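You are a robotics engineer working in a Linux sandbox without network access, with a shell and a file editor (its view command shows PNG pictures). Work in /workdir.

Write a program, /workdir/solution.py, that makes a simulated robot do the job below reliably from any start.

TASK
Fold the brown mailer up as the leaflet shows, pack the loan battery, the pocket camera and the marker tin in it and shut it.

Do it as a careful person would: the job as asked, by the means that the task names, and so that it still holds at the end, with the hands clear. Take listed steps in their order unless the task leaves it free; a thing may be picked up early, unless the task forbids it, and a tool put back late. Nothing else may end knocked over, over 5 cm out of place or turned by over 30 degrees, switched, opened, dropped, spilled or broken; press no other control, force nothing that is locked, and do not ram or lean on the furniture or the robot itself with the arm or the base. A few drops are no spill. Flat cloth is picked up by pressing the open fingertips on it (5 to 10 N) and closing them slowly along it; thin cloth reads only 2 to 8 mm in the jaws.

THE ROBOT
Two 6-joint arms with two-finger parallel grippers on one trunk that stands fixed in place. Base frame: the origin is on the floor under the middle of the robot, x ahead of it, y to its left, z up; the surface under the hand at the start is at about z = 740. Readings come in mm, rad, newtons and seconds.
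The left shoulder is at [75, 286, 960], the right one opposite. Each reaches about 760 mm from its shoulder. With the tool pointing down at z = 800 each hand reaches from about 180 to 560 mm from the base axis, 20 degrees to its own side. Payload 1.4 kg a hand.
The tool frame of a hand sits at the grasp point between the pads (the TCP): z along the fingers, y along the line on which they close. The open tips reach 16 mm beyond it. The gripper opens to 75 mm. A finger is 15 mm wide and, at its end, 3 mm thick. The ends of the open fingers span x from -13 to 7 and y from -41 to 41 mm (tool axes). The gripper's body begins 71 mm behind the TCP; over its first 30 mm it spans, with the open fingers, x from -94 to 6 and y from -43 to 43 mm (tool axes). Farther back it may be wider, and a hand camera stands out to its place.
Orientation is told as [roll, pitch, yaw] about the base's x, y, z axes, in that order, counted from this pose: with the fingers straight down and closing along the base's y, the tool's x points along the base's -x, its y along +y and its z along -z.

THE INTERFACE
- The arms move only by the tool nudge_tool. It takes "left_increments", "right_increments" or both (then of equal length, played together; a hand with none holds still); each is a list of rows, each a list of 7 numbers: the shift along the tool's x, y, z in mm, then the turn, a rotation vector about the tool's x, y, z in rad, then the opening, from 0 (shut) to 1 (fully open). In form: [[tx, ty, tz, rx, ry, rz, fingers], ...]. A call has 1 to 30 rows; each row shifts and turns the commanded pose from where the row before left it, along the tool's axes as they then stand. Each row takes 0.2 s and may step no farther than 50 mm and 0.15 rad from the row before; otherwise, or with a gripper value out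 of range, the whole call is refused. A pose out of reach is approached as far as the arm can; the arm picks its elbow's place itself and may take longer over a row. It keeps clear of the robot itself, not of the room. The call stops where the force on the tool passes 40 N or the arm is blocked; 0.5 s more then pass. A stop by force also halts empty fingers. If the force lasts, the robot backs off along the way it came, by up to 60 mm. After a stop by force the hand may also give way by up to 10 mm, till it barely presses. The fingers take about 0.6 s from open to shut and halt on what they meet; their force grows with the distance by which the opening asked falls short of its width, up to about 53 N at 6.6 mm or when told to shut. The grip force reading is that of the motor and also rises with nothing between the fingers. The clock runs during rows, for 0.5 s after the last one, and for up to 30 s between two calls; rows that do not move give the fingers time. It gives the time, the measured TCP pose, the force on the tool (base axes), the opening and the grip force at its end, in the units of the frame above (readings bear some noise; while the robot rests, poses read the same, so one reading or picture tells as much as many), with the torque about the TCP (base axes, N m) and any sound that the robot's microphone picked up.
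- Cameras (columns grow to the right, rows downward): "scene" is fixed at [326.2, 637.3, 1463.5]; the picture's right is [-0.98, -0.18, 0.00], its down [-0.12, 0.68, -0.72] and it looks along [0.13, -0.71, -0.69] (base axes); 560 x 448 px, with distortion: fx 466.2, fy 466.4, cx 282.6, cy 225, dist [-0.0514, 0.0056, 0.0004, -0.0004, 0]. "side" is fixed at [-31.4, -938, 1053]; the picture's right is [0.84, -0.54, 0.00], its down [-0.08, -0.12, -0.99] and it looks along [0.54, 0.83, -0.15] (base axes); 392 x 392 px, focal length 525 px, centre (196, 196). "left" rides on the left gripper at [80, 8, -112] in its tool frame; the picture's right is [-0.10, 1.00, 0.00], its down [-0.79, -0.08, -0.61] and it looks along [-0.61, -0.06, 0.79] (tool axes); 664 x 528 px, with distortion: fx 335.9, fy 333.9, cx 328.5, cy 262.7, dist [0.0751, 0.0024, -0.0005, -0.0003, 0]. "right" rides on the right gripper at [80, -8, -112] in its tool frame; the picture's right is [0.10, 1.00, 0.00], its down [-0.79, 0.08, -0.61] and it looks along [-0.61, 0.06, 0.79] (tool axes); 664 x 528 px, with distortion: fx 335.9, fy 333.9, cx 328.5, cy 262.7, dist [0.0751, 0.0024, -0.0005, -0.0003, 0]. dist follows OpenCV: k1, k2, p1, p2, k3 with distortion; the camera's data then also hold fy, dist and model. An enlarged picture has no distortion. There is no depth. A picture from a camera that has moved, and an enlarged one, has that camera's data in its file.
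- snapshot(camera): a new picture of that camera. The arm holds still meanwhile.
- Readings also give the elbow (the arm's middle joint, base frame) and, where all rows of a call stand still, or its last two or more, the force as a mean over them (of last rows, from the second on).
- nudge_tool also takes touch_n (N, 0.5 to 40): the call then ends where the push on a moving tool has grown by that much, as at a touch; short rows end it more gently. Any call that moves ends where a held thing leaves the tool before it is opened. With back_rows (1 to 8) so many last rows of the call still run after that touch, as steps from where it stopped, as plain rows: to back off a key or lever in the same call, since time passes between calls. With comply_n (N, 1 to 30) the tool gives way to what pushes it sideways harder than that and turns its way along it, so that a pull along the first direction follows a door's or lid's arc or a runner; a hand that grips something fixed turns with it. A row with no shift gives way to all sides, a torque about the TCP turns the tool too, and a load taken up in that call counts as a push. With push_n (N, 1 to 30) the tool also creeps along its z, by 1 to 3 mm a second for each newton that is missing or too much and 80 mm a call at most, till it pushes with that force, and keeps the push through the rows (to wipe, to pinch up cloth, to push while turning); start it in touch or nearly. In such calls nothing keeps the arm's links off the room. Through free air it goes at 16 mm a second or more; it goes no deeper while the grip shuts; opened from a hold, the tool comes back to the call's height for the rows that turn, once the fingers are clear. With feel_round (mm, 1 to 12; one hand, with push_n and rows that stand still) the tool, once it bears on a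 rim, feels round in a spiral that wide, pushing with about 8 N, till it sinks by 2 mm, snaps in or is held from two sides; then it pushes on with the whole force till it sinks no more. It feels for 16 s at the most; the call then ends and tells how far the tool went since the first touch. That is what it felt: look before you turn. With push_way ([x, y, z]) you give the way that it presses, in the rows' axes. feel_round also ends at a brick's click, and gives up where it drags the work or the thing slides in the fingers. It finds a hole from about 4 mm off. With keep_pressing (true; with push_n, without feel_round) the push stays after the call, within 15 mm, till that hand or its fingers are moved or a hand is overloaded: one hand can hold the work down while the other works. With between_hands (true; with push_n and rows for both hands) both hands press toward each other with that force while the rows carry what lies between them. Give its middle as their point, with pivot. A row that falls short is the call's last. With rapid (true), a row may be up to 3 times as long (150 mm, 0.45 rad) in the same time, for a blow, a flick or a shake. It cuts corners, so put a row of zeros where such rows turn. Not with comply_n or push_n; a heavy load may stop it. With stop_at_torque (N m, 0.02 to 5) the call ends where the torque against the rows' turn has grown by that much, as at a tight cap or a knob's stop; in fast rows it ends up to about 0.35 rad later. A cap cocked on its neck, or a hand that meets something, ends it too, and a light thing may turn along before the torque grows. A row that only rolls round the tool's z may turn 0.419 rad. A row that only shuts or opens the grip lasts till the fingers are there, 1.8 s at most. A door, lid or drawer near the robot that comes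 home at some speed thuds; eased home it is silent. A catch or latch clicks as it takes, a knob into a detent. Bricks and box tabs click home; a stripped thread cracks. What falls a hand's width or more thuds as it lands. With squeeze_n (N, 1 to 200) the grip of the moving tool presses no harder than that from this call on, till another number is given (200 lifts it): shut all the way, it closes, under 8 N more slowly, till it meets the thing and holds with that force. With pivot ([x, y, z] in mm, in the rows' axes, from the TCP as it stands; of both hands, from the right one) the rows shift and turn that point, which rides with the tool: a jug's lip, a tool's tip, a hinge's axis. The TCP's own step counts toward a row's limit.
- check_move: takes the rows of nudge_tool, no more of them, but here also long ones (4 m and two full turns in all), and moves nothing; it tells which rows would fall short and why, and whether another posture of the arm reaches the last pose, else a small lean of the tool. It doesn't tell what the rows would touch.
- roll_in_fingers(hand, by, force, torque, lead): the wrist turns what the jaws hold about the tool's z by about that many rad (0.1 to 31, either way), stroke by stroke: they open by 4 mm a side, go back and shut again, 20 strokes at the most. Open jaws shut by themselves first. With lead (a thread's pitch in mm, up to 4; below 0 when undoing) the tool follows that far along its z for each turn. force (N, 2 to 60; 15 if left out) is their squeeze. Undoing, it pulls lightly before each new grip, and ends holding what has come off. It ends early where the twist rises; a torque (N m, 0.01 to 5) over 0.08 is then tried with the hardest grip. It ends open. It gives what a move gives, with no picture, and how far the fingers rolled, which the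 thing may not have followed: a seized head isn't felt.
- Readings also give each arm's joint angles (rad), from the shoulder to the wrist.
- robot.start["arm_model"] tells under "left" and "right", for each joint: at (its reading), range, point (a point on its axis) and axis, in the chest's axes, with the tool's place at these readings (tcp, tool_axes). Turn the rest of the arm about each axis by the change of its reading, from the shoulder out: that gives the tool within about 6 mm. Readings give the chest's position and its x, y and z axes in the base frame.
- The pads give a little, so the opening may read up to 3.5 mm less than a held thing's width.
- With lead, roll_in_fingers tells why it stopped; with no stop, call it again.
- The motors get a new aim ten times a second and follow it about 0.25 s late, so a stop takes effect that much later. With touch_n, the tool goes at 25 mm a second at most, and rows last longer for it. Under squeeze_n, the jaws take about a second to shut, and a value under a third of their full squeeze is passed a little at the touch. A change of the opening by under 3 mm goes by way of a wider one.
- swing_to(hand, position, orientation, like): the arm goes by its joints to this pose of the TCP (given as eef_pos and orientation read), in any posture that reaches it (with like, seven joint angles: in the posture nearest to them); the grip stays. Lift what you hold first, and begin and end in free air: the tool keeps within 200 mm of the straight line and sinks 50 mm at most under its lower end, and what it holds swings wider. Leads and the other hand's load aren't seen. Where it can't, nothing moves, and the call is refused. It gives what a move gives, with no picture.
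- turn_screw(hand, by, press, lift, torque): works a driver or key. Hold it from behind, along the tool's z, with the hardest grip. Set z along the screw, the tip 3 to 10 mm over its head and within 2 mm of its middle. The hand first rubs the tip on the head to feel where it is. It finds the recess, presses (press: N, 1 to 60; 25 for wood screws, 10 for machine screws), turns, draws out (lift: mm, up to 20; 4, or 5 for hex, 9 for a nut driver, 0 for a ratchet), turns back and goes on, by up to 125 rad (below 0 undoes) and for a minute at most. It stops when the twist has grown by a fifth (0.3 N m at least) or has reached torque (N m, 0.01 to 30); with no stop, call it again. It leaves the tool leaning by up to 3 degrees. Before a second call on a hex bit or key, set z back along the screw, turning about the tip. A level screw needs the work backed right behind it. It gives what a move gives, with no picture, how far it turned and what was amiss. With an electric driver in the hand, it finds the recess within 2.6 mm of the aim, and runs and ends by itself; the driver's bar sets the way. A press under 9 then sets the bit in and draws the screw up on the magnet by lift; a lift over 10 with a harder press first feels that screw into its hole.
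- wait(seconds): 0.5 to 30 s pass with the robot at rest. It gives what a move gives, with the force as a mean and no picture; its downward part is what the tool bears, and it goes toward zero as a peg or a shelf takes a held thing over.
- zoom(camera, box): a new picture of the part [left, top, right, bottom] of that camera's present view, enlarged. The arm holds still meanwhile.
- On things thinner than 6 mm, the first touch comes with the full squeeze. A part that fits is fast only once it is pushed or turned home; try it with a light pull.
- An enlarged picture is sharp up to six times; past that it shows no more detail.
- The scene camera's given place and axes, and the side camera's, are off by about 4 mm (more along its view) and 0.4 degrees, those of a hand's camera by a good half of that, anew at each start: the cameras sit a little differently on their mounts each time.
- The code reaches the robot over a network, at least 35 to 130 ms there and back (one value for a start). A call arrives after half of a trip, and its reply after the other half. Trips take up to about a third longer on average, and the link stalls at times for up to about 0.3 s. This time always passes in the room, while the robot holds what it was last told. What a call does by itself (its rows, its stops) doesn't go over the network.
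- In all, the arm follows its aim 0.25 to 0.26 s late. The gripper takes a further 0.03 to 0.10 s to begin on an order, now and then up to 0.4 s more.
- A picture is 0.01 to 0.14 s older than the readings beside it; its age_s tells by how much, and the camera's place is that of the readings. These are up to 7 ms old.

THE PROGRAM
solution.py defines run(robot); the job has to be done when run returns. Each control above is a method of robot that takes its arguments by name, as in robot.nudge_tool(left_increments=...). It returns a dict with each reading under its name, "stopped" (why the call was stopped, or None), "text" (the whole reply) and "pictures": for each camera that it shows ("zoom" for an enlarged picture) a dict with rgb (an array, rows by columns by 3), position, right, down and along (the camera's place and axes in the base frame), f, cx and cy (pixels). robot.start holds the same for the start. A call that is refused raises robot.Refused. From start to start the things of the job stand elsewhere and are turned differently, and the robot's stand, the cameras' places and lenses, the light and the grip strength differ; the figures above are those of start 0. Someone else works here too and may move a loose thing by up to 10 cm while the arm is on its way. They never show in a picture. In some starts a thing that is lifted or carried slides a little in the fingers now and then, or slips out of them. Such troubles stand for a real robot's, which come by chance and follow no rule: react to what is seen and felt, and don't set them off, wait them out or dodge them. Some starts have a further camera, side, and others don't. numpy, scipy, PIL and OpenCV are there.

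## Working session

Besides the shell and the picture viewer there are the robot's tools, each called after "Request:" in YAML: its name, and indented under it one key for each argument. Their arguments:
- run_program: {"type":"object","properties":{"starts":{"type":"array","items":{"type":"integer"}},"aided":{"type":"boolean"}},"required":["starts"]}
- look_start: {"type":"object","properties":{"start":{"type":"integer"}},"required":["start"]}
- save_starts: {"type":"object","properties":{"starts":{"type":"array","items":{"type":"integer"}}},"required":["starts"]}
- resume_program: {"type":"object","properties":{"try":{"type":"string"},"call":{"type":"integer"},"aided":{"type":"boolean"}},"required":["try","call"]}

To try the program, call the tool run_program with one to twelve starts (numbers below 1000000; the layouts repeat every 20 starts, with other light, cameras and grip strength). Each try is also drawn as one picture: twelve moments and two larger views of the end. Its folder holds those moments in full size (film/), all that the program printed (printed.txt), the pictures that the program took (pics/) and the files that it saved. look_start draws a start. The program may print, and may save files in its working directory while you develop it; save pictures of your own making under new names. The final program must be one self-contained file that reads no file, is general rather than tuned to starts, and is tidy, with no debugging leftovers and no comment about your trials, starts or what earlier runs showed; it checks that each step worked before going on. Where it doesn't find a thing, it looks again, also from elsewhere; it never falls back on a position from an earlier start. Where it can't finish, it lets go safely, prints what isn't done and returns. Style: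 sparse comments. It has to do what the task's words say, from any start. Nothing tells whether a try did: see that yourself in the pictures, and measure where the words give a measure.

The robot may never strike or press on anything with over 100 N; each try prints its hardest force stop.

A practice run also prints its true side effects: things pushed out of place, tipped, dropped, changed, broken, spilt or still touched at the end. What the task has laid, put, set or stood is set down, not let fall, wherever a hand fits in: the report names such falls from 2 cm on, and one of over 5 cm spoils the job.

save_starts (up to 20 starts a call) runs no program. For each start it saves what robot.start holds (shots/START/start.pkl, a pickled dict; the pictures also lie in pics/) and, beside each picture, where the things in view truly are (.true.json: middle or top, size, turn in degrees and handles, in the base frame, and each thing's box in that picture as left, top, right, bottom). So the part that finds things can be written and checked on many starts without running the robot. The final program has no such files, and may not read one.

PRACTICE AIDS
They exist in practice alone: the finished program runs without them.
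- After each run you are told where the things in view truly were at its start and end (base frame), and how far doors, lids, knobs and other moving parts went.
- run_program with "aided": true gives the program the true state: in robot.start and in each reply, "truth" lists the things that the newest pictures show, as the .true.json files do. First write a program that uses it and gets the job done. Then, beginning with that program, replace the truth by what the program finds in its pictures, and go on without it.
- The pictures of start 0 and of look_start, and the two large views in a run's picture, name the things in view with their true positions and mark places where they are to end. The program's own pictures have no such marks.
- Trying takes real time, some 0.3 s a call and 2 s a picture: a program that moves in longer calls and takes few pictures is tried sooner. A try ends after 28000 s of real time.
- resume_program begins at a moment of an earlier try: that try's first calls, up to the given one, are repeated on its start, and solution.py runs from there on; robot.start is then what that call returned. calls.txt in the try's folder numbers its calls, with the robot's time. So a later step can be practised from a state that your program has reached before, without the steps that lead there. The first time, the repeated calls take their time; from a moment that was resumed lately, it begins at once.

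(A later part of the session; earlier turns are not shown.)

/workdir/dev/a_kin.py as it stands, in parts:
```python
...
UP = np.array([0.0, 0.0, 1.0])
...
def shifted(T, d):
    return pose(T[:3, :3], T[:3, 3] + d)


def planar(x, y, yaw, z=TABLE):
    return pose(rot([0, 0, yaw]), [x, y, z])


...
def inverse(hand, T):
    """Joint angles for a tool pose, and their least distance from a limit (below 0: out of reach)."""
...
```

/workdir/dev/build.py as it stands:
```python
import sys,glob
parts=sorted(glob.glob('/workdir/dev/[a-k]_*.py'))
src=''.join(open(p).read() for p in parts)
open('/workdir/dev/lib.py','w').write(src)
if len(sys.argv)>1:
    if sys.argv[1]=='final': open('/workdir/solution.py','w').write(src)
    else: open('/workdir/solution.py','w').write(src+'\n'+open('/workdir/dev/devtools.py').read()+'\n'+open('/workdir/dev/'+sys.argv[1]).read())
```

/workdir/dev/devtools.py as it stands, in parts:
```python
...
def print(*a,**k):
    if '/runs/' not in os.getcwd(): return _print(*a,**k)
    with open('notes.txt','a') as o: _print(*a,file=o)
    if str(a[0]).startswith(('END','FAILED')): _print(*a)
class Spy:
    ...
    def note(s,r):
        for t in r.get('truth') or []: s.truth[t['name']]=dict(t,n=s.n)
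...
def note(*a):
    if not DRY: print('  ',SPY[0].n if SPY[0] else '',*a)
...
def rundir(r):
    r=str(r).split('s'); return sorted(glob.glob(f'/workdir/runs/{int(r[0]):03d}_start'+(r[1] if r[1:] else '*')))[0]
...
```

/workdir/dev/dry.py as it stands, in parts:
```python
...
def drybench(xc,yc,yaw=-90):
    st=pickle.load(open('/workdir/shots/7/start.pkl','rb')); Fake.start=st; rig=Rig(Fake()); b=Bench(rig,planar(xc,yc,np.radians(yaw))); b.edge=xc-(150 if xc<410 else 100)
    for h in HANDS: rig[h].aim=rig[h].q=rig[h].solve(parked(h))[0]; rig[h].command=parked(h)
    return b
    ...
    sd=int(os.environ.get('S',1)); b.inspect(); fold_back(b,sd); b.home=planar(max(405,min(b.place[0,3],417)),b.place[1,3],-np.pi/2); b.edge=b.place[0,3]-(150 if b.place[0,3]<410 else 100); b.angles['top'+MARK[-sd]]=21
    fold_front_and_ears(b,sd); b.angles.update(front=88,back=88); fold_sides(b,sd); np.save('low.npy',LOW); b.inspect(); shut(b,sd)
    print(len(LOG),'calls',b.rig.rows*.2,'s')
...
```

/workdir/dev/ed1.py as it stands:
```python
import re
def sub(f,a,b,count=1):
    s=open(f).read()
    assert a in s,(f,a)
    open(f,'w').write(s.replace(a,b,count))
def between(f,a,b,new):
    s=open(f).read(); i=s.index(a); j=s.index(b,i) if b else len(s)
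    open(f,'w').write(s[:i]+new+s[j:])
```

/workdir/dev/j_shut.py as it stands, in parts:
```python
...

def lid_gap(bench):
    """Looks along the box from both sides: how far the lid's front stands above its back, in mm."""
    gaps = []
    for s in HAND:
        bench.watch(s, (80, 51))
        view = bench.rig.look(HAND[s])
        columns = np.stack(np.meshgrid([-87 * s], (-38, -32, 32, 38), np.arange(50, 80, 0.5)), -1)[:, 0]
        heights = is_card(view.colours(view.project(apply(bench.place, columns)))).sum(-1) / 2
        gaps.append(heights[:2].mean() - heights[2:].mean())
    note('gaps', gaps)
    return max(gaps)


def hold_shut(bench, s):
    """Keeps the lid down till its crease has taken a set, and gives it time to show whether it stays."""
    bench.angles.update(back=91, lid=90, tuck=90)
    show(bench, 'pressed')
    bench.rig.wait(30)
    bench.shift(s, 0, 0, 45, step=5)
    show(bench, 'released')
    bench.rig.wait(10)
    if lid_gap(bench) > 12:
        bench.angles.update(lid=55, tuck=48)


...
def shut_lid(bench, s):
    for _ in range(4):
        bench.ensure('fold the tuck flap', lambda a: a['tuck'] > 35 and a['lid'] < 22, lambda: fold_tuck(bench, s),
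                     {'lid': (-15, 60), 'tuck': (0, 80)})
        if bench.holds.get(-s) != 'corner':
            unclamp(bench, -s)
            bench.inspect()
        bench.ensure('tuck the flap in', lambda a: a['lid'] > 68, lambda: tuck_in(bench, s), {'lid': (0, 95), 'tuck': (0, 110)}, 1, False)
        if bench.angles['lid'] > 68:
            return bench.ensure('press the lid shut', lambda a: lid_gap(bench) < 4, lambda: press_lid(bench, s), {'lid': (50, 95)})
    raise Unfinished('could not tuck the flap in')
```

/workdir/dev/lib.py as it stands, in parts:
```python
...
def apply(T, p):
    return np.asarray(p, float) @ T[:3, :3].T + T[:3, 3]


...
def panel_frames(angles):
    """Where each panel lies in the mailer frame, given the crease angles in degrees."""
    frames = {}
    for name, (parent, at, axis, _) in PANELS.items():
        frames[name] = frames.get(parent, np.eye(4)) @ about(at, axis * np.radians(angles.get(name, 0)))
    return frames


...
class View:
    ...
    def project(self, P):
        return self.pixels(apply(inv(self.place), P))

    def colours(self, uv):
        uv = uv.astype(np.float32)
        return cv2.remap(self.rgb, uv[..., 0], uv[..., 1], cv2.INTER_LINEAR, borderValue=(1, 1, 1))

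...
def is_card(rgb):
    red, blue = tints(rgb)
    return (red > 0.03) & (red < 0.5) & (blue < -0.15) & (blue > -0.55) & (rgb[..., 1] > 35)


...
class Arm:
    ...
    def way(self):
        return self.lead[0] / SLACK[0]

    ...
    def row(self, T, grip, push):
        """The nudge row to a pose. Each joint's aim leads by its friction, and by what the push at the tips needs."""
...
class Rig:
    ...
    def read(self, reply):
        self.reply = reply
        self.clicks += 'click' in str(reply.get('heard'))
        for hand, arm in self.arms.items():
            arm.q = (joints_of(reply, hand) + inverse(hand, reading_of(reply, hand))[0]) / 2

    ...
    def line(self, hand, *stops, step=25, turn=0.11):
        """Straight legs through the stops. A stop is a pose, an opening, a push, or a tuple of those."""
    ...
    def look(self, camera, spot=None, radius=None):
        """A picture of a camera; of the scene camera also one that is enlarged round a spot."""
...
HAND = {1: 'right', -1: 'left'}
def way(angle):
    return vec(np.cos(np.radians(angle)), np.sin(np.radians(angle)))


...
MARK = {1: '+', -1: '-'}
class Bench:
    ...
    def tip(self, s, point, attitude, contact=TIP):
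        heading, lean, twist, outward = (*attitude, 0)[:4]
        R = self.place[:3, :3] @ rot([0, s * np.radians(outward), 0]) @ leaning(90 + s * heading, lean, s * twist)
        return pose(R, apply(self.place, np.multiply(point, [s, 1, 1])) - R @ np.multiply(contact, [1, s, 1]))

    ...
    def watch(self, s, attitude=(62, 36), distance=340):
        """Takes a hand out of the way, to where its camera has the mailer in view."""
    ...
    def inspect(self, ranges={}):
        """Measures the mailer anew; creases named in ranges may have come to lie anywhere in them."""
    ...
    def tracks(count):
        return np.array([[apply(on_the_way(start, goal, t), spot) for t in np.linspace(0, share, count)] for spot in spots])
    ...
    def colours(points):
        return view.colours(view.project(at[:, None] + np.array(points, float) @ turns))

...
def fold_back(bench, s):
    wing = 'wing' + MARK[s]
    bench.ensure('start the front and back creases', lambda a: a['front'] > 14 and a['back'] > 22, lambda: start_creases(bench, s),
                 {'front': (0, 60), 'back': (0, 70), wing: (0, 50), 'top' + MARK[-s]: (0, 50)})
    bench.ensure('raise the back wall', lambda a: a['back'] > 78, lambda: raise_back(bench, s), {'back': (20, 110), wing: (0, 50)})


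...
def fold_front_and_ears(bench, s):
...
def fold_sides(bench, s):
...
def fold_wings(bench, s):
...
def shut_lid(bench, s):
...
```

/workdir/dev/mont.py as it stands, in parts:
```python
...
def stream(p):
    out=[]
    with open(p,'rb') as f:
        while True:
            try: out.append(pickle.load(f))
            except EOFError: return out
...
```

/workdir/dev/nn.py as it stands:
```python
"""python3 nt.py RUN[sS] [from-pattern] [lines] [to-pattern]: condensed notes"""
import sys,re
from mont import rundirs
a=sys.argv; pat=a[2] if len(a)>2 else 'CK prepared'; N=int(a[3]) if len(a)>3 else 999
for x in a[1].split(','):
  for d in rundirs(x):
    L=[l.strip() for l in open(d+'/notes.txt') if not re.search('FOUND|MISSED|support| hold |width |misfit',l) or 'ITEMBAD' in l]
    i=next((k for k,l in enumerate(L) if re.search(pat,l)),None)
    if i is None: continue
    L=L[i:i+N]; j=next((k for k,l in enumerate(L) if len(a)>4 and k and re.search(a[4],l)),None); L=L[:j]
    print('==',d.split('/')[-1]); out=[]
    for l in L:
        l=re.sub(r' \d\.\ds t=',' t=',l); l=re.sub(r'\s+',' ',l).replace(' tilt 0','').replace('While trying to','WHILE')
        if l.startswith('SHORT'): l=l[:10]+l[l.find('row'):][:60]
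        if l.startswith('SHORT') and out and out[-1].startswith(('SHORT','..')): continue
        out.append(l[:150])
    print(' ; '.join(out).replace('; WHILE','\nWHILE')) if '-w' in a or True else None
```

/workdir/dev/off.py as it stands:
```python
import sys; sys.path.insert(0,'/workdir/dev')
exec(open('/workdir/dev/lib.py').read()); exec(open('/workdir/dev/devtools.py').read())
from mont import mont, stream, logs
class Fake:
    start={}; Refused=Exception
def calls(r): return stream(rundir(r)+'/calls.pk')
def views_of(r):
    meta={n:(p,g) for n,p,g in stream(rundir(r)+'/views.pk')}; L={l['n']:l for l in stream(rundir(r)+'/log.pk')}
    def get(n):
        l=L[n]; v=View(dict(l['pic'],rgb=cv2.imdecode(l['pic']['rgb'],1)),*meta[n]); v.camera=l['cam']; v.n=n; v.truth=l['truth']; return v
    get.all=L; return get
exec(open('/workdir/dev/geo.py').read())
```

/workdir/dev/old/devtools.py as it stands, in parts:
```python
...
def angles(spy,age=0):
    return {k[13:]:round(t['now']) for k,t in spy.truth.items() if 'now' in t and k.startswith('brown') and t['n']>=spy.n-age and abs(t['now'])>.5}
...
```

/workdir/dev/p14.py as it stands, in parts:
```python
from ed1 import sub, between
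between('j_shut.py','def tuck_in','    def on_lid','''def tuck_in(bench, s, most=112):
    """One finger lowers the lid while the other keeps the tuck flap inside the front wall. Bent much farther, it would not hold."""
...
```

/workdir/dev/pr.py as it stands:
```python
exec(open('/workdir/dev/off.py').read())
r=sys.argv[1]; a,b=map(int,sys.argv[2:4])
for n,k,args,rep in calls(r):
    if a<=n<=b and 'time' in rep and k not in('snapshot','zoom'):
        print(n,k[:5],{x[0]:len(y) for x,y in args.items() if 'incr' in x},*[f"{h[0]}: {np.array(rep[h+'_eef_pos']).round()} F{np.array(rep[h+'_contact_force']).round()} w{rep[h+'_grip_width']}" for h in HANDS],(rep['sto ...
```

View /workdir/pics/m.png

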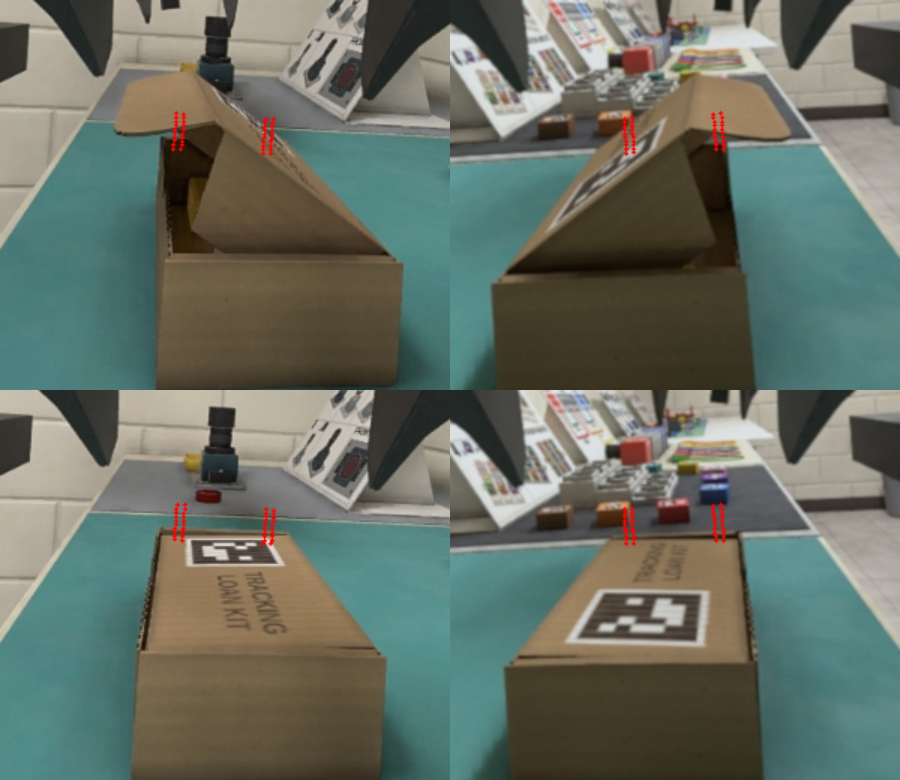

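```bash
cd /workdir/dev; cat > p15.py <<'E'
from ed1 import sub, between
between('j_shut.py','def lid_gap','def hold_shut','''def lid_gap(bench):
    """Looks along the box from both sides: how far the lid's front corner stands above the far wall, in mm."""
    gaps = []
    for s in HAND:
        bench.watch(s, (80, 51))
        view = bench.rig.look(HAND[s])
        column = [(-87 * s, v, z) for v in (-44, -40) for z in range(52, 76)]
        gaps.append(is_card(view.colours(view.project(apply(bench.place, column)[None]))).sum() / 2 - 4.5)
    note('gaps', gaps)
    return min(gaps)


''')
sub('j_shut.py','if lid_gap(bench) > 12:','if lid_gap(bench) > 6:')
E
python3 p15.py; python3 build.py; python3 - <<'E'
exec(open('/workdir/dev/off.py').read())
for r,ns in (('65s34',(503,504)),('66s34',None)):
    get=views_of(r); place=list(stream(rundir(r)+'/tracks.pk'))[-1]['place']
    for n in ns or sorted(get.all)[-2:]:
        view=get(n); s=1 if view.camera=='right' else -1
        column = [(-87 * s, v, z) for v in (-44, -40) for z in range(52, 76)]
        print(r,is_card(view.colours(view.project(apply(place, column)[None]))).sum() / 2 - 4.5)
E
python3 nn.py 61s33 "fold the .* wing" 40; cat t16.py; python3 nn.py 61s35 "prepared" 70
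```

```text
65s34 9.5
65s34 14.5
66s34 2.5
66s34 -2.5
== 061_start33
464 STEP fold the right wing ; 468 STEP start a wing ; 469 settle right False 111.6 ; 470 settle right False 114.5 ; 471 settle right False 114.1 ; 473 settle right False 113.2 ; 474 settle right False 113.2 ; 475 settle right False 113.3 
WHILE start a wing: the arm does not get there ; 484 SEE | moved -0,2,1 | err 0.2,-2.1,-0.2 w-:-3 t=911 ; 484 STEP start a wing ; 489 pinched 1.5: B=84 lid=6 w+=-5 | 1,1,0 ; 495 SEE w+=32 | moved -0,-2,-2 | err 0.9,-1.8,-0.3 w-:-3 t=929 ; 501 wing shut 0.0: lid=3 | -6,-18,-12 ; 507 SEE | moved -7,-23,-14 | err 0.8,-0.5,-1.2 w+:+71 w-:-3 t=949 TRACKBAD ; 511 SEE | moved -1,0,1 | err 0.2,-0.7,-1.1 w+:+71 w-:-3 t=950 TRACKBAD ; 511 STEP fold the left wing ; 511 realign -5 -15 -16 ; 526 SEE t+=91 | moved 2,4,0 | err -0.1,-2.3,-0.4 w-:-3 t=977 ; 530 STEP start a wing ; 535 pinched 1.3: w-=0 | 0,2,0 ; 540 SEE w-=33 | moved 0,2,-1 | err -0.1,-1.6,0.1 w-:+3 t=1004 ; 546 wing shut 4.3: lid=5 w-=172 | 0,2,1 ; 551 SEE F=87 lid=1 w-=92 | moved 0,2,1 | err 0.1,-1.5,-0.8 w-:+4 t=1023 ; 551 STEP fold the tuck flap ; 555 pinched 1.1: | -0,2,1 ; 557 tuck over: lid=-7 tuck=87 | 1,3,-0 ; 563 SEE lid=-1 | moved 1,3,-0 | err -0.5,-2.4,-0.1 lid:+3 w-:+5 t=1051 ; 569 SEE tuck=49 | moved 0,2,0 | err 0.1,-2.4,-0.2 w-:+4 t=1057 ; 569 STEP lower the lid ; 573 tuck over: B=91 lid=3 tuck=123 | -0,2,0 ; 574 settle right False 6.6 ; 575 settle right False 6.5 ; 576 settle right False 6.5 ; 582 lid 30: lid=30 tuck=119 w+=30 | -0,2,0 ; 584 lid 55: lid=47 t+=98 w+=13 | -0,2,0 ; 586 lid 74: lid=72 tuck=112 w+=-6 | -0,2,0 ; 589 pressed: F=85 lid=89 tuck=90 i+=82 w+=-32 | -1,-2,-1 ; 592 released: w+=-20 | -1,-2,-1 ; 598 SEE | moved -1,-2,-1 | err -0.8,-1.9,-0.2 lid:-30 w+:+51 t=1138 TRACKBAD
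"""commands that met the robot's body"""
exec(open('/workdir/dev/off.py').read())
import re
for d in sorted(glob.glob('/workdir/runs/0[56]*/calls.pk')):
    f=open(d,'rb')
    while True:
        try: n,k,a,r=pickle.load(f)
        except EOFError: break
        for h in HANDS:
            if h+' hand out of reach' in r.get('text','') and 'body' in r['text']:
                T=reading_of(r,h); print(d.split('/')[-2],n,h,T[:3,3],'z',np.round(T[:3,2],2).tolist(),'x',np.round(T[:3,0],2).tolist(),'q',np.round(joints_of(r,h),2).tolist(),'cam',apply(T,[80,0,-112]),'el',r[h+'_elbow'])
== 061_start35
CK prepared 130 t 211.7 ; 131 prepared: | -1,0,0 ; 131 STEP start the front and back creases ; 131 STEP lift a side flap ; 142 SEE | moved -1,0,0 | err 0.1,-0.0,-0.0 t=235 ; 142 STEP lift a side flap ; 150 SEE | moved -1,-0,0 | err 0.9,-0.1,-0.0 t=251 ; 150 STEP lift a side flap ; 158 SEE o+=4 | moved -1,0,0 | err 0.9,0.1,-0.1 o+:-4 t=267 ; 163 pinched 1.1: t+=34 i+=8 | 1,0,0 ; SHORT 166 row 11 (row 11: the arm would meet the robot's body; short b ; 167 lifted: o+=8 t+=31 i+=5 | 4,-16,-1 tilt 26 ; 171 propped: fe+=3 o+=5 t+=22 i+=1 w-=3 | 1,-5,2 tilt 14 ; 172 settle right True 7.9 ; 173 settle right True 7.7 ; 181 front over: F=73 B=8 lid=5 fe+=-1 w-=9 | 2,-38,0 tilt 73 ; 188 back over: F=32 B=76 lid=7 fe+=1 o+=2 w-=19 | 2,-3,-1 ; 194 SEE B=36 lid=1 w-=16 | moved 2,-4,-1 | err -0.1,0.2,-0.9 w-:+3 t=337 ; 194 STEP raise the back wall ; SHORT 197 row 2 (row 2: the arm would meet the robot's body; short by  ; 200 back over: B=57 o+=0 | 16,-73,33 ; 206 SEE B=35 | moved 16,-70,32 | err 27.4,98.9,-29.3 B:+36 lid:+7 w-:+12 t=384 TRACKBAD ; 206 STEP raise the back wall ; 211 back over: B=48 | 25,-101,29 ; 217 SEE B=37 | moved 23,-98,28 | err 32.2,94.0,-32.1 B:+37 lid:+6 w-:+15 t=437 TRACKBAD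 ; 217 STEP raise the back wall ; 222 back over: B=49 | 24,-99,33 ; 228 SEE B=37 | moved 23,-97,32 | err 32.2,92.7,-33.4 B:+35 lid:+8 w-:+17 t=489 TRACKBAD ; FAILED could not raise the back wall ensure<fold_back<fold_and_pack<job<guarded ; END t 489.0 calls 228 cpu 24
```

```bash
cd /workdir/dev; sed -i 's/lambda a: lid_gap(bench) < 4,/lambda a: lid_gap(bench) < 3.5,/' j_shut.py; cat > t24.py <<'E'
exec(open('/workdir/dev/off.py').read())
for xc in (345,405,420,440,455):
  for B in (84,92):
    b=Bench(None,planar(xc,10,-np.pi/2)); lid=panel_frames({'back':B,'lid':4})['lid']; row=[]
    for angle,radius,hd in ((-14,13,104),(-8,58,98),(-8,58,90),(0,58,90),(0,58,84),(0,13,90),(20,58,70),(70,13,20),(42,62,48)):
        out,up=way(angle)
        row.append(min(inverse(HAND[s],shifted(b.tip(s,apply(lid,[87.4+radius*out,150,radius*up]),(hd,66,0),(-2,0,15.6)),z*UP))[1] for s in(1,-1) for z in (0,20)))
    print(xc,B,np.round(np.array(row)*100))
E
python3 t24.py; python3 pr.py 61s33 467 472; sed -n 60,154p a_kin.py
```

```text
345 84 [18. 14. 38. 38. 39. 40. 50. 29. 16.]
345 92 [19. 14. 38. 38. 39. 40. 44. 24. 11.]
405 84 [15. 14. 38. 38. 39. 39. 52. 49. 40.]
405 92 [16. 14. 38. 38. 39. 40. 52. 44. 34.]
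420 84 [14. 14. 38. 38. 39. 39. 52. 54. 46.]
420 92 [15. 14. 38. 38. 39. 39. 52. 49. 40.]
440 84 [ 4. 12. 38. 38. 39. 39. 52. 62. 55.]
440 92 [12. 14. 38. 38. 39. 39. 52. 57. 49.]
455 84 [-8.  4. 38. 38. 39. 39. 52. 68. 61.]
455 92 [ 3. 11. 38. 38. 39. 39. 52. 62. 55.]
467 nudge {'l': 6} l: [380.  85. 775.] F[ 0. -0.  2.] w6.0 r: [ 345. -128.  931.] F[ 1.  0. -1.] w74.9 
468 nudge {'l': 2} l: [380.  86. 773.] F[-4.  2. 11.] w6.0 r: [ 345. -128.  931.] F[1. 1. 0.] w74.9 
469 nudge {'r': 14} l: [380.  85. 773.] F[-1.  0.  9.] w6.0 r: [ 589. -170.  813.] F[-1. -0.  1.] w52.7 
470 wait {} l: [380.  85. 773.] F[-1.  1. 10.] w6.0 r: [ 586. -170.  800.] F[ 2.  0. -1.] w52.7 
471 wait {} l: [380.  85. 773.] F[-0.  1. 10.] w6.0 r: [ 585. -170.  798.] F[ 3. -0. -1.] w52.7 
472 nudge {'r': 5} l: [380.  85. 773.] F[-0. -0.  9.] w6.0 r: [ 597. -167.  839.] F[-1. -1. -0.] w52.7 


def nudged(x):
    return pose(rot(x[3:6]), x[:3])


def difference(T):
    return np.r_[T[:3, 3], cv2.Rodrigues(T[:3, :3])[0].ravel()]


def shifted(T, d):
    return pose(T[:3, :3], T[:3, 3] + d)


def planar(x, y, yaw, z=TABLE):
    return pose(rot([0, 0, yaw]), [x, y, z])


def yaw_of(T):
    return float(np.arctan2(T[1, 0], T[0, 0]))


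def wrap(a):
    return (a + np.pi) % (2 * np.pi) - np.pi


def blend(A, B, t):
    return pose(A[:3, :3] @ rot(t * rotvec(A[:3, :3].T @ B[:3, :3])), A[:3, 3] + t * (B[:3, 3] - A[:3, 3]))


def gap(A, B):
    return np.linalg.norm(A[:3, 3] - B[:3, 3]), np.linalg.norm(rotvec(A[:3, :3].T @ B[:3, :3]))


# ---------------------------------------------------------------- arm kinematics

def joint_axes(hand):
    s = SIDE[hand]
    return np.array([[0, 0, -s], [0, 1, 0], [0, 1, 0], [0, 1, 0], [s, 0, 0], [0, 0, s]], float)


def chain(hand, q, base=np.zeros(6), longer=(0, 0)):
    """Frames of the six joints and of the tool."""
    offsets = ([0, 0, 0], [20, 0, 0], [0, 0, 264 + longer[0]], [245 + longer[1], 0, 60], [0, 0, -74], [0, 0, 0])
    T, frames = shifted(nudged(base), [60, 300 * SIDE[hand], 960]), []
    for offset, turn in zip(offsets, joint_axes(hand) * (q - JOINT_ZERO)[:, None]):
        T = T @ pose(rot(turn), offset)
        frames.append(T)
    return frames + [T @ pose(DOWN_AXES, [-44, 0, -166.3])]


def forward(hand, q):
    return chain(hand, q)[-1]


def jacobian(hand, q, point):
    """How a point of the tool moves with each joint, in mm a radian."""
    frames = chain(hand, q)
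    at = apply(frames[-1], point)
    return np.column_stack([np.cross(F[:3, :3] @ axis, at - F[:3, 3]) for F, axis in zip(frames, joint_axes(hand))])


def weight_torques(q):
    """Rough torques of the arm's own weight, in N m."""
    forearm, wrist = q[1] + q[2] - np.pi / 2, q[1] + q[2] + q[3] - np.pi
    hand = -1.3 * np.sin(wrist) + 0.1 * np.cos(wrist)
    elbow = hand + 4.7 * np.cos(forearm) + 1.3 * np.sin(forearm)
    return vec(0, elbow + 7.8 * np.sin(q[1]), elbow, hand, -0.55 * np.cos(wrist) * (q[4] - np.pi / 2), 0)


def inverse(hand, T):
    """Joint angles for a tool pose, and their least distance from a limit (below 0: out of reach)."""
    s = SIDE[hand]
    w = apply(T, [-44, 0, -166.3]) - [60, 300 * s, 960]
    heading = np.arctan2(w[1], w[0])
    R = rot([0, 0, -heading]) @ T[:3, :3] @ DOWN_AXES
    side = -np.arcsin(np.clip(R[1, 2], -1, 1))
    pitch = np.arctan2(R[0, 2], R[2, 2])
    roll = np.arctan2(R[1, 0], R[1, 1])
    r, h = np.hypot(w[0], w[1]) - 20 + 74 * np.sin(pitch), w[2] + 74 * np.cos(pitch)
    a, b, d = 264.0, np.hypot(245, 60), np.hypot(r, h)
    bend = np.arccos(np.clip((d * d - a * a - b * b) / (2 * a * b), -1, 1))
    q1 = np.arctan2(r, h) - np.arctan2(b * np.sin(bend), a + b * np.cos(bend))
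    q2 = bend + np.arctan2(60, 245)
    q = vec(-s * heading, q1, q2, wrap(pitch - q1 - q2 + np.pi), np.pi / 2 + s * side, s * roll)
    return q, min((q - JOINT_LOW).min(), (JOINT_HIGH - q).min(), (a + b - 4 - d) / 100)


def joints_of(reply, hand):
    return np.delete(np.array(reply[hand + '_joint angles'], float), 2)


def reading_of(reply, hand):
    return pose(Rotation.from_euler('xyz', reply[hand + '_orientation']).as_matrix() @ DOWN_AXES,
                reply[hand + '_eef_pos'])
```

```bash
cd /workdir/dev; python3 t16.py | cut -c1-220; cat > t25.py <<'E'
"""least camera x (z<900) for each call of a dry run"""
import sys; sys.argv=['x']; __name__='x'; exec(open('/workdir/dev/dry.py').read())
LIM=-99
def play(self,paths,**o):
    n=max(map(len,paths.values())); line=sys._getframe(1); names=[]; worst=(999,)
    while line: names.append(line.f_code.co_name); line=line.f_back
    for i in range(n):
        for h,p in paths.items():
            self[h].row(*p[min(i,len(p)-1)]); self[h].q=self[h].aim; c=apply(self[h].command,[80,0,-112])
            if c[2]<915: worst=min(worst,(round(c[0]),h,round(c[1]),round(c[2])))
    if worst[0]<262: print('<'.join(x for x in names[:5] if x not in('move','go','run','<module>','<lambda>','ensure','_inspect')),worst)
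    self.rows=0; self.clicks+=1
Rig.play=play
b=drybench(340,3); sd=1; b.inspect(); fold_back(b,sd); b.home=planar(405,3,-np.pi/2); b.place=planar(395,3,-np.pi/2); b.angles['top'+MARK[-sd]]=21; print('second')
fold_front_and_ears(b,sd); b.angles.update(front=88,back=88); fold_sides(b,sd); b.inspect(); fold_wings(b,sd); lid_gap=lambda b:0; shut_lid(b,-sd)
E
sed -i 's/shut(b,sd)/fold_wings(b,sd); lid_gap=lambda b:0; shut_lid(b,-sd)/' dry.py; python3 build.py; python3 t25.py
```

```text
054_start15 52 right [265.2 -31.8 762.4] z [0.17, 0.34, -0.93] x [-0.58, -0.72, -0.37] q [0.88, 0.44, 2.27, 0.05, 1.49, -0.01] cam [ 199.  -127.2  836.3] el [144.4, -198.5, 1200.0]
058_start0 181 right [163.4   4.1 883.3] z [0.2, -0.24, -0.95] x [0.93, -0.25, 0.26] q [1.49, 0.47, 1.72, 1.18, 1.79, -1.34] cam [ 215.5   11.4 1010.5] el [72.5, -161.5, 1195.5]
058_start0 182 right [163.5   4.4 883.6] z [0.21, -0.24, -0.95] x [0.93, -0.24, 0.27] q [1.49, 0.47, 1.72, 1.18, 1.8, -1.34] cam [ 214.9   12.3 1011. ] el [71.0, -160.4, 1196.1]
058_start0 183 right [163.5   4.4 883.6] z [0.21, -0.24, -0.95] x [0.93, -0.24, 0.27] q [1.49, 0.47, 1.72, 1.18, 1.8, -1.34] cam [ 214.9   12.3 1011. ] el [71.0, -160.4, 1196.1]
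058_start0 184 right [163.4   4.4 883.6] z [0.21, -0.24, -0.95] x [0.93, -0.24, 0.27] q [1.49, 0.47, 1.72, 1.18, 1.8, -1.34] cam [ 214.8   12.3 1011. ] el [71.0, -160.4, 1196.1]
058_start0 185 right [163.4   4.4 883.6] z [0.21, -0.24, -0.95] x [0.93, -0.24, 0.27] q [1.49, 0.47, 1.72, 1.18, 1.8, -1.34] cam [ 214.8   12.3 1011. ] el [71.0, -160.4, 1196.1]
058_start0 186 right [163.4   4.4 883.6] z [0.21, -0.24, -0.95] x [0.93, -0.24, 0.27] q [1.49, 0.47, 1.72, 1.18, 1.8, -1.34] cam [ 214.8   12.3 1011. ] el [71.0, -160.4, 1196.1]
058_start0 191 right [111.8  42.3 932.8] z [0.38, -0.21, -0.9] x [0.92, 0.09, 0.37] q [1.71, 0.52, 1.49, 1.41, 1.93, -1.43] cam [ 143.    73.9 1063.1] el [40.3, -149.2, 1190.6]
058_start0 192 right [111.   42.8 932.7] z [0.38, -0.21, -0.9] x [0.92, 0.1, 0.37] q [1.71, 0.52, 1.5, 1.41, 1.93, -1.44] cam [ 142.1   75.  1062.8] el [40.3, -149.2, 1190.6]
058_start0 193 right [111.   42.7 932.7] z [0.38, -0.21, -0.9] x [0.92, 0.1, 0.37] q [1.71, 0.52, 1.5, 1.41, 1.93, -1.44] cam [ 142.1   74.9 1062.8] el [40.3, -149.2, 1190.6]
058_start0 194 right [111.   42.8 932.7] z [0.38, -0.21, -0.9] x [0.92, 0.1, 0.37] q [1.71, 0.52, 1.5, 1.41, 1.93, -1.44] cam [ 142.1   75.  1062.8] el [40.3, -149.2, 1190.6]
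058_start0 195 right [111.2  43.6 932.4] z [0.39, -0.21, -0.9] x [0.92, 0.11, 0.37] q [1.71, 0.53, 1.49, 1.41, 1.93, -1.44] cam [ 141.6   76.1 1062.7] el [37.6, -148.3, 1188.7]
058_start3 141 left [326.5 -46.3 841.9] z [0.59, -0.54, -0.61] x [-0.1, 0.69, -0.71] q [1.03, 0.35, 2.31, -0.41, 1.8, -0.28] cam [252.7  69.4 852.7] el [116.3, 207.8, 1208.3]
058_start3 142 left [326.5 -46.2 841.7] z [0.59, -0.54, -0.6] x [-0.1, 0.69, -0.71] q [1.03, 0.35, 2.31, -0.42, 1.8, -0.29] cam [252.8  69.6 852.4] el [116.3, 207.8, 1208.3]
058_start3 143 left [326.5 -46.4 841.7] z [0.59, -0.54, -0.6] x [-0.1, 0.7, -0.71] q [1.03, 0.35, 2.31, -0.42, 1.8, -0.29] cam [252.9  69.4 852.5] el [116.3, 207.8, 1208.3]
058_start3 144 left [326.9 -46.9 841.4] z [0.59, -0.54, -0.6] x [-0.09, 0.69, -0.71] q [1.03, 0.35, 2.31, -0.42, 1.8, -0.29] cam [253.5  69.  851.8] el [117.6, 206.8, 1208.8]
058_start7 182 right [ 160.1 -277.   935.7] z [-0.12, -0.02, -0.99] x [-0.47, -0.88, 0.07] q [0.43, -0.42, 2.35, 1.33, 1.54, -0.65] cam [ 135.3 -345.3 1052.6] el [-22.1, -333.4, 1199.3]
058_start7 183 right [ 160.2 -276.9  935.6] z [-0.12, -0.02, -0.99] x [-0.47, -0.88, 0.07] q [0.43, -0.42, 2.35, 1.32, 1.54, -0.65] cam [ 135.4 -345.3 1052.4] el [-22.1, -333.4, 1199.3]
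058_start7 207 right [ 162.6 -278.8  928.1] z [-0.1, 0.0, -1.0] x [-0.5, -0.86, 0.05] q [0.39, -0.43, 2.38, 1.28, 1.53, -0.65] cam [ 133.4 -348.3 1043.2] el [-22.3, -334.9, 1198.5]
058_start7 208 right [ 162.1 -282.   927.1] z [-0.1, 0.01, -0.99] x [-0.54, -0.84, 0.04] q [0.35, -0.44, 2.39, 1.28, 1.52, -0.64] cam [ 129.9 -350.5 1042. ] el [-24.3, -329.6, 1196.7]
058_start8 149 right [145.5   3.8 888.3] z [0.19, -0.28, -0.94] x [0.98, 0.08, 0.17] q [1.54, 0.44, 1.74, 1.24, 1.77, -1.63] cam [ 202.9   41.  1007.8] el [64.4, -168.2, 1198.4]
058_start8 150 right [134.2  20.9 887.5] z [0.24, -0.3, -0.92] x [0.96, 0.2, 0.18] q [1.59, 0.51, 1.66, 1.29, 1.8, -1.69] cam [ 184.6   70.6 1005.6] el [56.4, -152.5, 1193.5]
058_start8 151 right [134.4  21.  887.6] z [0.24, -0.3, -0.92] x [0.96, 0.2, 0.18] q [1.59, 0.5, 1.66, 1.29, 1.8, -1.69] cam [ 184.8   70.7 1005.7] el [56.4, -152.5, 1193.5]
058_start8 152 right [134.4  21.1 887.6] z [0.24, -0.3, -0.92] x [0.96, 0.2, 0.18] q [1.59, 0.51, 1.66, 1.29, 1.8, -1.69] cam [ 184.8   70.8 1005.7] el [56.4, -152.5, 1193.5]
058_start8 153 right [134.4  21.1 887.6] z [0.24, -0.3, -0.92] x [0.96, 0.2, 0.18] q [1.59, 0.51, 1.66, 1.29, 1.8, -1.69] cam [ 184.7   70.7 1005.7] el [56.4, -152.5, 1193.5]
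058_start8 154 right [134.4  21.1 887.7] z [0.24, -0.3, -0.92] x [0.96, 0.2, 0.18] q [1.59, 0.51, 1.66, 1.29, 1.8, -1.69] cam [ 184.7   70.7 1005.8] el [56.4, -152.5, 1193.5]
058_start8 159 right [ 99.3  40.4 937.8] z [0.31, -0.29, -0.9] x [0.91, 0.37, 0.19] q [1.71, 0.53, 1.44, 1.53, 1.84, -1.73] cam [ 136.7  103.1 1054.5] el [38.1, -147.7, 1186.1]
058_start8 160 right [ 99.2  40.4 937.8] z [0.31, -0.29, -0.9] x [0.91, 0.37, 0.19] q [1.71, 0.53, 1.44, 1.53, 1.84, -1.73] cam [ 136.8  102.9 1054.5] el [39.0, -150.2, 1186.7]
058_start8 161 right [ 99.2  40.4 937.8] z [0.31, -0.29, -0.9] x [0.91, 0.37, 0.19] q [1.71, 0.53, 1.44, 1.53, 1.84, -1.73] cam [ 136.6  103.  1054.5] el [39.0, -150.2, 1186.7]
058_start8 162 right [ 99.2  40.3 937.8] z [0.31, -0.29, -0.9] x [0.91, 0.37, 0.19] q [1.71, 0.53, 1.44, 1.53, 1.84, -1.73] cam [ 136.6  102.9 1054.5] el [39.0, -150.2, 1186.7]
058_start8 163 right [ 98.4  48.9 942.7] z [0.32, -0.26, -0.91] x [0.91, 0.37, 0.21] q [1.71, 0.53, 1.41, 1.52, 1.85, -1.72] cam [ 135.2  107.7 1061.6] el [40.2, -150.0, 1185.6]
058_start8 188 right [ 152.6 -263.5  964.1] z [-0.03, -0.09, -1.0] x [-0.43, -0.9, 0.09] q [0.66, -0.47, 2.26, 1.42, 1.62, -0.45] cam [ 120.6 -325.2 1082.9] el [-18.2, -363.4, 1197.2]
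059_start13 413 left [335.6 141.3 752.1] z [0.35, -0.55, -0.76] x [-0.92, -0.04, -0.4] q [0.25, 0.47, 2.56, -0.45, 1.11, 0.3] cam [222.7 199.6 805.1] el [193.2, 267.6, 1195.1]
059_start3 150 left [251.4 -41.5 770. ] z [0.3, -0.53, -0.8] x [0.09, 0.85, -0.53] q [1.13, 0.47, 2.33, -0.31, 1.62, -0.46] cam [225.4  85.2 817.1] el [118.7, 173.7, 1192.2]
059_start8 489 right [353.  -61.5 769.3] z [0.56, -0.06, -0.82] x [-0.8, 0.2, -0.56] q [0.8, 0.49, 2.19, 0.06, 2.03, 0.92] cam [225.8 -38.5 816.7] el [160.5, -197.7, 1193.8]
059_start8 507 right [351.5 -60.5 771.8] z [0.56, -0.07, -0.83] x [-0.8, 0.21, -0.56] q [0.8, 0.49, 2.17, 0.1, 2.04, 0.95] cam [225.  -35.2 819.9] el [159.8, -197.1, 1194.7]
060_start15 181 right [249.9  46.2 760.9] z [0.26, 0.52, -0.81] x [0.03, -0.85, -0.53] q [1.11, 0.51, 2.29, -0.28, 1.57, -0.41] cam [223.2 -79.7 809.6] el [124.9, -167.4, 1191.2]
060_start15 204 right [ 329.1 -108.6  763. ] z [0.38, 0.6, -0.7] x [-0.87, -0.02, -0.49] q [0.36, 0.45, 2.61, -0.6, 1.12, 0.32] cam [ 216.9 -177.9  802.4] el [185.0, -254.4, 1199.3]
060_start3 150 left [253.9 -40.9 769. ] z [0.3, -0.52, -0.8] x [0.09, 0.85, -0.52] q [1.12, 0.47, 2.33, -0.3, 1.61, -0.47] cam [228.2  85.7 816.6] el [124.8, 174.1, 1196.2]
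060_start3 173 left [333.1 120.8 763.4] z [0.4, -0.59, -0.7] x [-0.84, 0.07, -0.54] q [0.33, 0.43, 2.62, -0.59, 1.13, 0.23] cam [221.1 192.4 799.3] el [180.8, 258.4, 1201.1]
060_start9 150 right [ 295.7 -178.1  826.2] z [0.35, 0.69, -0.63] x [-0.88, 0.02, -0.47] q [0.03, 0.06, 2.71, -0.16, 0.82, 0.06] cam [ 186.1 -254.2  859.8] el [97.6, -300.3, 1222.6]
061_start23 182 left [330.7 127.4 764.3] z [0.42, -0.56, -0.71] x [-0.85, 0.03, -0.53] q [0.33, 0.41, 2.66, -0.61, 1.16, 0.26] cam [215.6 193.3 801. ] el [178.6, 261.0, 1202.9]
061_start35 166 right [ 291.9 -148.   837.5] z [0.33, 0.74, -0.59] x [-0.88, 0.03, -0.47] q [0.13, 0.04, 2.74, -0.27, 0.81, 0.2] cam [ 183.8 -228.5  865.5] el [91.9, -298.2, 1224.8]
061_start35 197 right [ 319.2 -105.6  764.7] z [0.41, 0.58, -0.7] x [-0.87, 0.03, -0.49] q [0.4, 0.42, 2.67, -0.66, 1.18, 0.4] cam [ 203.4 -168.6  804.1] el [178.4, -251.9, 1201.2]
hold<act (254, 'right', -112, 790)
bring<pinch_flap<prop_up<start_creases (257, 'left', 292, 890)
bring<pinch_flap<prop_up<start_creases (257, 'left', 292, 881)
pinch_flap<prop_up<start_creases (257, 'left', 266, 856)
grasp<pinch<pinch_flap<prop_up<start_creases (257, 'left', 266, 856)
bring<beside_lid<prop_up<start_creases (261, 'right', -108, 798)
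prop_up<start_creases (189, 'left', 268, 862)
prop_up<start_creases (194, 'left', 268, 862)
prop_up<start_creases (238, 'left', 310, 902)
bring<hold<start_creases (227, 'left', 120, 824)
bring<hold<start_creases (227, 'left', 120, 817)
hold<start_creases (197, 'left', 166, 799)
bring<hold<start_creases (204, 'left', 154, 800)
hold<start_creases (230, 'left', 205, 792)
shift<start_creases (241, 'left', 196, 793)
bring<watch<inspect<fold_back (259, 'left', 188, 843)
bring<hold<hold_flap<raise_back (221, 'left', 210, 814)
bring<hold<hold_flap<raise_back (220, 'left', 210, 807)
hold<hold_flap<raise_back (181, 'left', 229, 794)
bend_by_lid<raise_back (204, 'right', -162, 809)
bend_by_lid<raise_back (213, 'right', -162, 819)
second
bring<hold<raise_front (191, 'left', 224, 794)
hold<raise_front (248, 'left', 189, 781)
bring<raise_front<fold_front_and_ears (239, 'right', -46, 841)
bring<raise_front (239, 'right', -46, 821)
raise_front (248, 'right', -44, 820)
bring<hold<straddle<straighten_wing (256, 'left', 104, 811)
bring<hold<straddle<straighten_wing (256, 'left', 104, 796)
hold<straddle<straighten_wing (208, 'left', 135, 784)
bring<fold_ear<fold_front_and_ears (196, 'right', -162, 907)
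bring<fold_ear (212, 'right', -129, 859)
fold_ear (214, 'right', -104, 856)
swing<fold_ear (221, 'right', -87, 853)
bring<hold<straddle<fold_front_and_ears (249, 'right', -146, 913)
bring<hold<straddle<fold_front_and_ears (256, 'right', -97, 796)
hold<straddle<fold_front_and_ears (209, 'right', -129, 783)
shift<fold_front_and_ears (216, 'left', 103, 868)
bring<fold_ear<fold_front_and_ears (212, 'left', 134, 880)
bring<fold_ear (211, 'left', 134, 860)
fold_ear (214, 'left', 88, 852)
swing<fold_ear (221, 'left', 93, 853)
shift<fold_front_and_ears (216, 'right', -97, 868)
bring<watch<inspect<fold_front_and_ears (216, 'right', -97, 868)
bring<raise_side<first_side (225, 'left', 238, 837)
bring<raise_side (224, 'left', 238, 827)
raise_side (235, 'left', 231, 820)
grasp<pinch<raise_side (248, 'left', 217, 807)
raise_side (248, 'left', 82, 886)
raise_side (248, 'left', 95, 887)
raise_side (221, 'left', 162, 911)
bring<watch<inspect<first_side (221, 'left', 162, 911)
bring<roll_raised_side<first_side (245, 'left', 243, 853)
bring<roll_raised_side<first_side (245, 'left', 243, 828)
roll_side<roll_raised_side<first_side (245, 'left', 205, 845)
roll_side<roll_raised_side<first_side (245, 'left', 83, 869)
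roll_side<roll_raised_side<first_side (242, 'left', 121, 844)
roll_side<roll_raised_side<first_side (241, 'left', 104, 829)
roll_side<roll_raised_side<first_side (246, 'left', 101, 818)
roll_side<roll_raised_side<first_side (198, 'left', 131, 803)
roll_side<roll_raised_side<first_side (209, 'left', 124, 804)
shift<roll_side<roll_raised_side (240, 'left', 94, 879)
bring<watch<inspect<fold_sides (240, 'left', 94, 879)
bring<clamp<second_side (249, 'left', 112, 908)
bring<clamp<second_side (249, 'left', 96, 845)
grasp<clamp<second_side (249, 'left', 97, 811)
clamp<second_side (202, 'left', 128, 799)
bring<second_side<fold_sides (244, 'right', -286, 838)
bring<second_side (247, 'right', -287, 785)
second_side (213, 'left', 120, 801)
second_side (243, 'right', -255, 785)
second_side (204, 'left', 127, 800)
roll_side<second_side (244, 'right', -233, 793)
roll_side<second_side (245, 'right', -98, 863)
roll_side<second_side (242, 'right', -115, 844)
roll_side<second_side (241, 'right', -103, 835)
roll_side<second_side<fold_sides (246, 'right', -95, 818)
roll_side<second_side<fold_sides (199, 'right', -126, 802)
roll_side<second_side (209, 'right', -119, 803)
shift<roll_side<second_side (240, 'right', -88, 879)
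bring<watch<inspect<fold_sides (240, 'right', -88, 879)
unclamp<fold_sides (216, 'left', 120, 802)
shift<unclamp<fold_sides (240, 'left', 94, 876)
bring<watch<inspect (240, 'left', 94, 876)
bring<clamp<fold_wing (227, 'left', 111, 880)
bring<clamp<fold_wing (227, 'left', 97, 800)
grasp<clamp<fold_wing (227, 'left', 97, 800)
clamp<fold_wing (200, 'left', 118, 791)
unclamp<fold_wings (214, 'left', 108, 795)
shift<unclamp<fold_wings (218, 'left', 94, 864)
bring<watch<inspect<fold_wings (218, 'left', 94, 864)
bring<clamp<fold_wing (227, 'right', -121, 892)
bring<clamp<fold_wing (227, 'right', -91, 800)
grasp<clamp<fold_wing (227, 'right', -91, 800)
clamp<fold_wing (200, 'right', -112, 791)
unclamp<shut_lid (214, 'right', -102, 795)
shift<unclamp<shut_lid (218, 'right', -88, 864)
bring<watch<inspect<shut_lid (218, 'right', -105, 903)
weigh_down<tuck_in (261, 'right', -195, 848)
```

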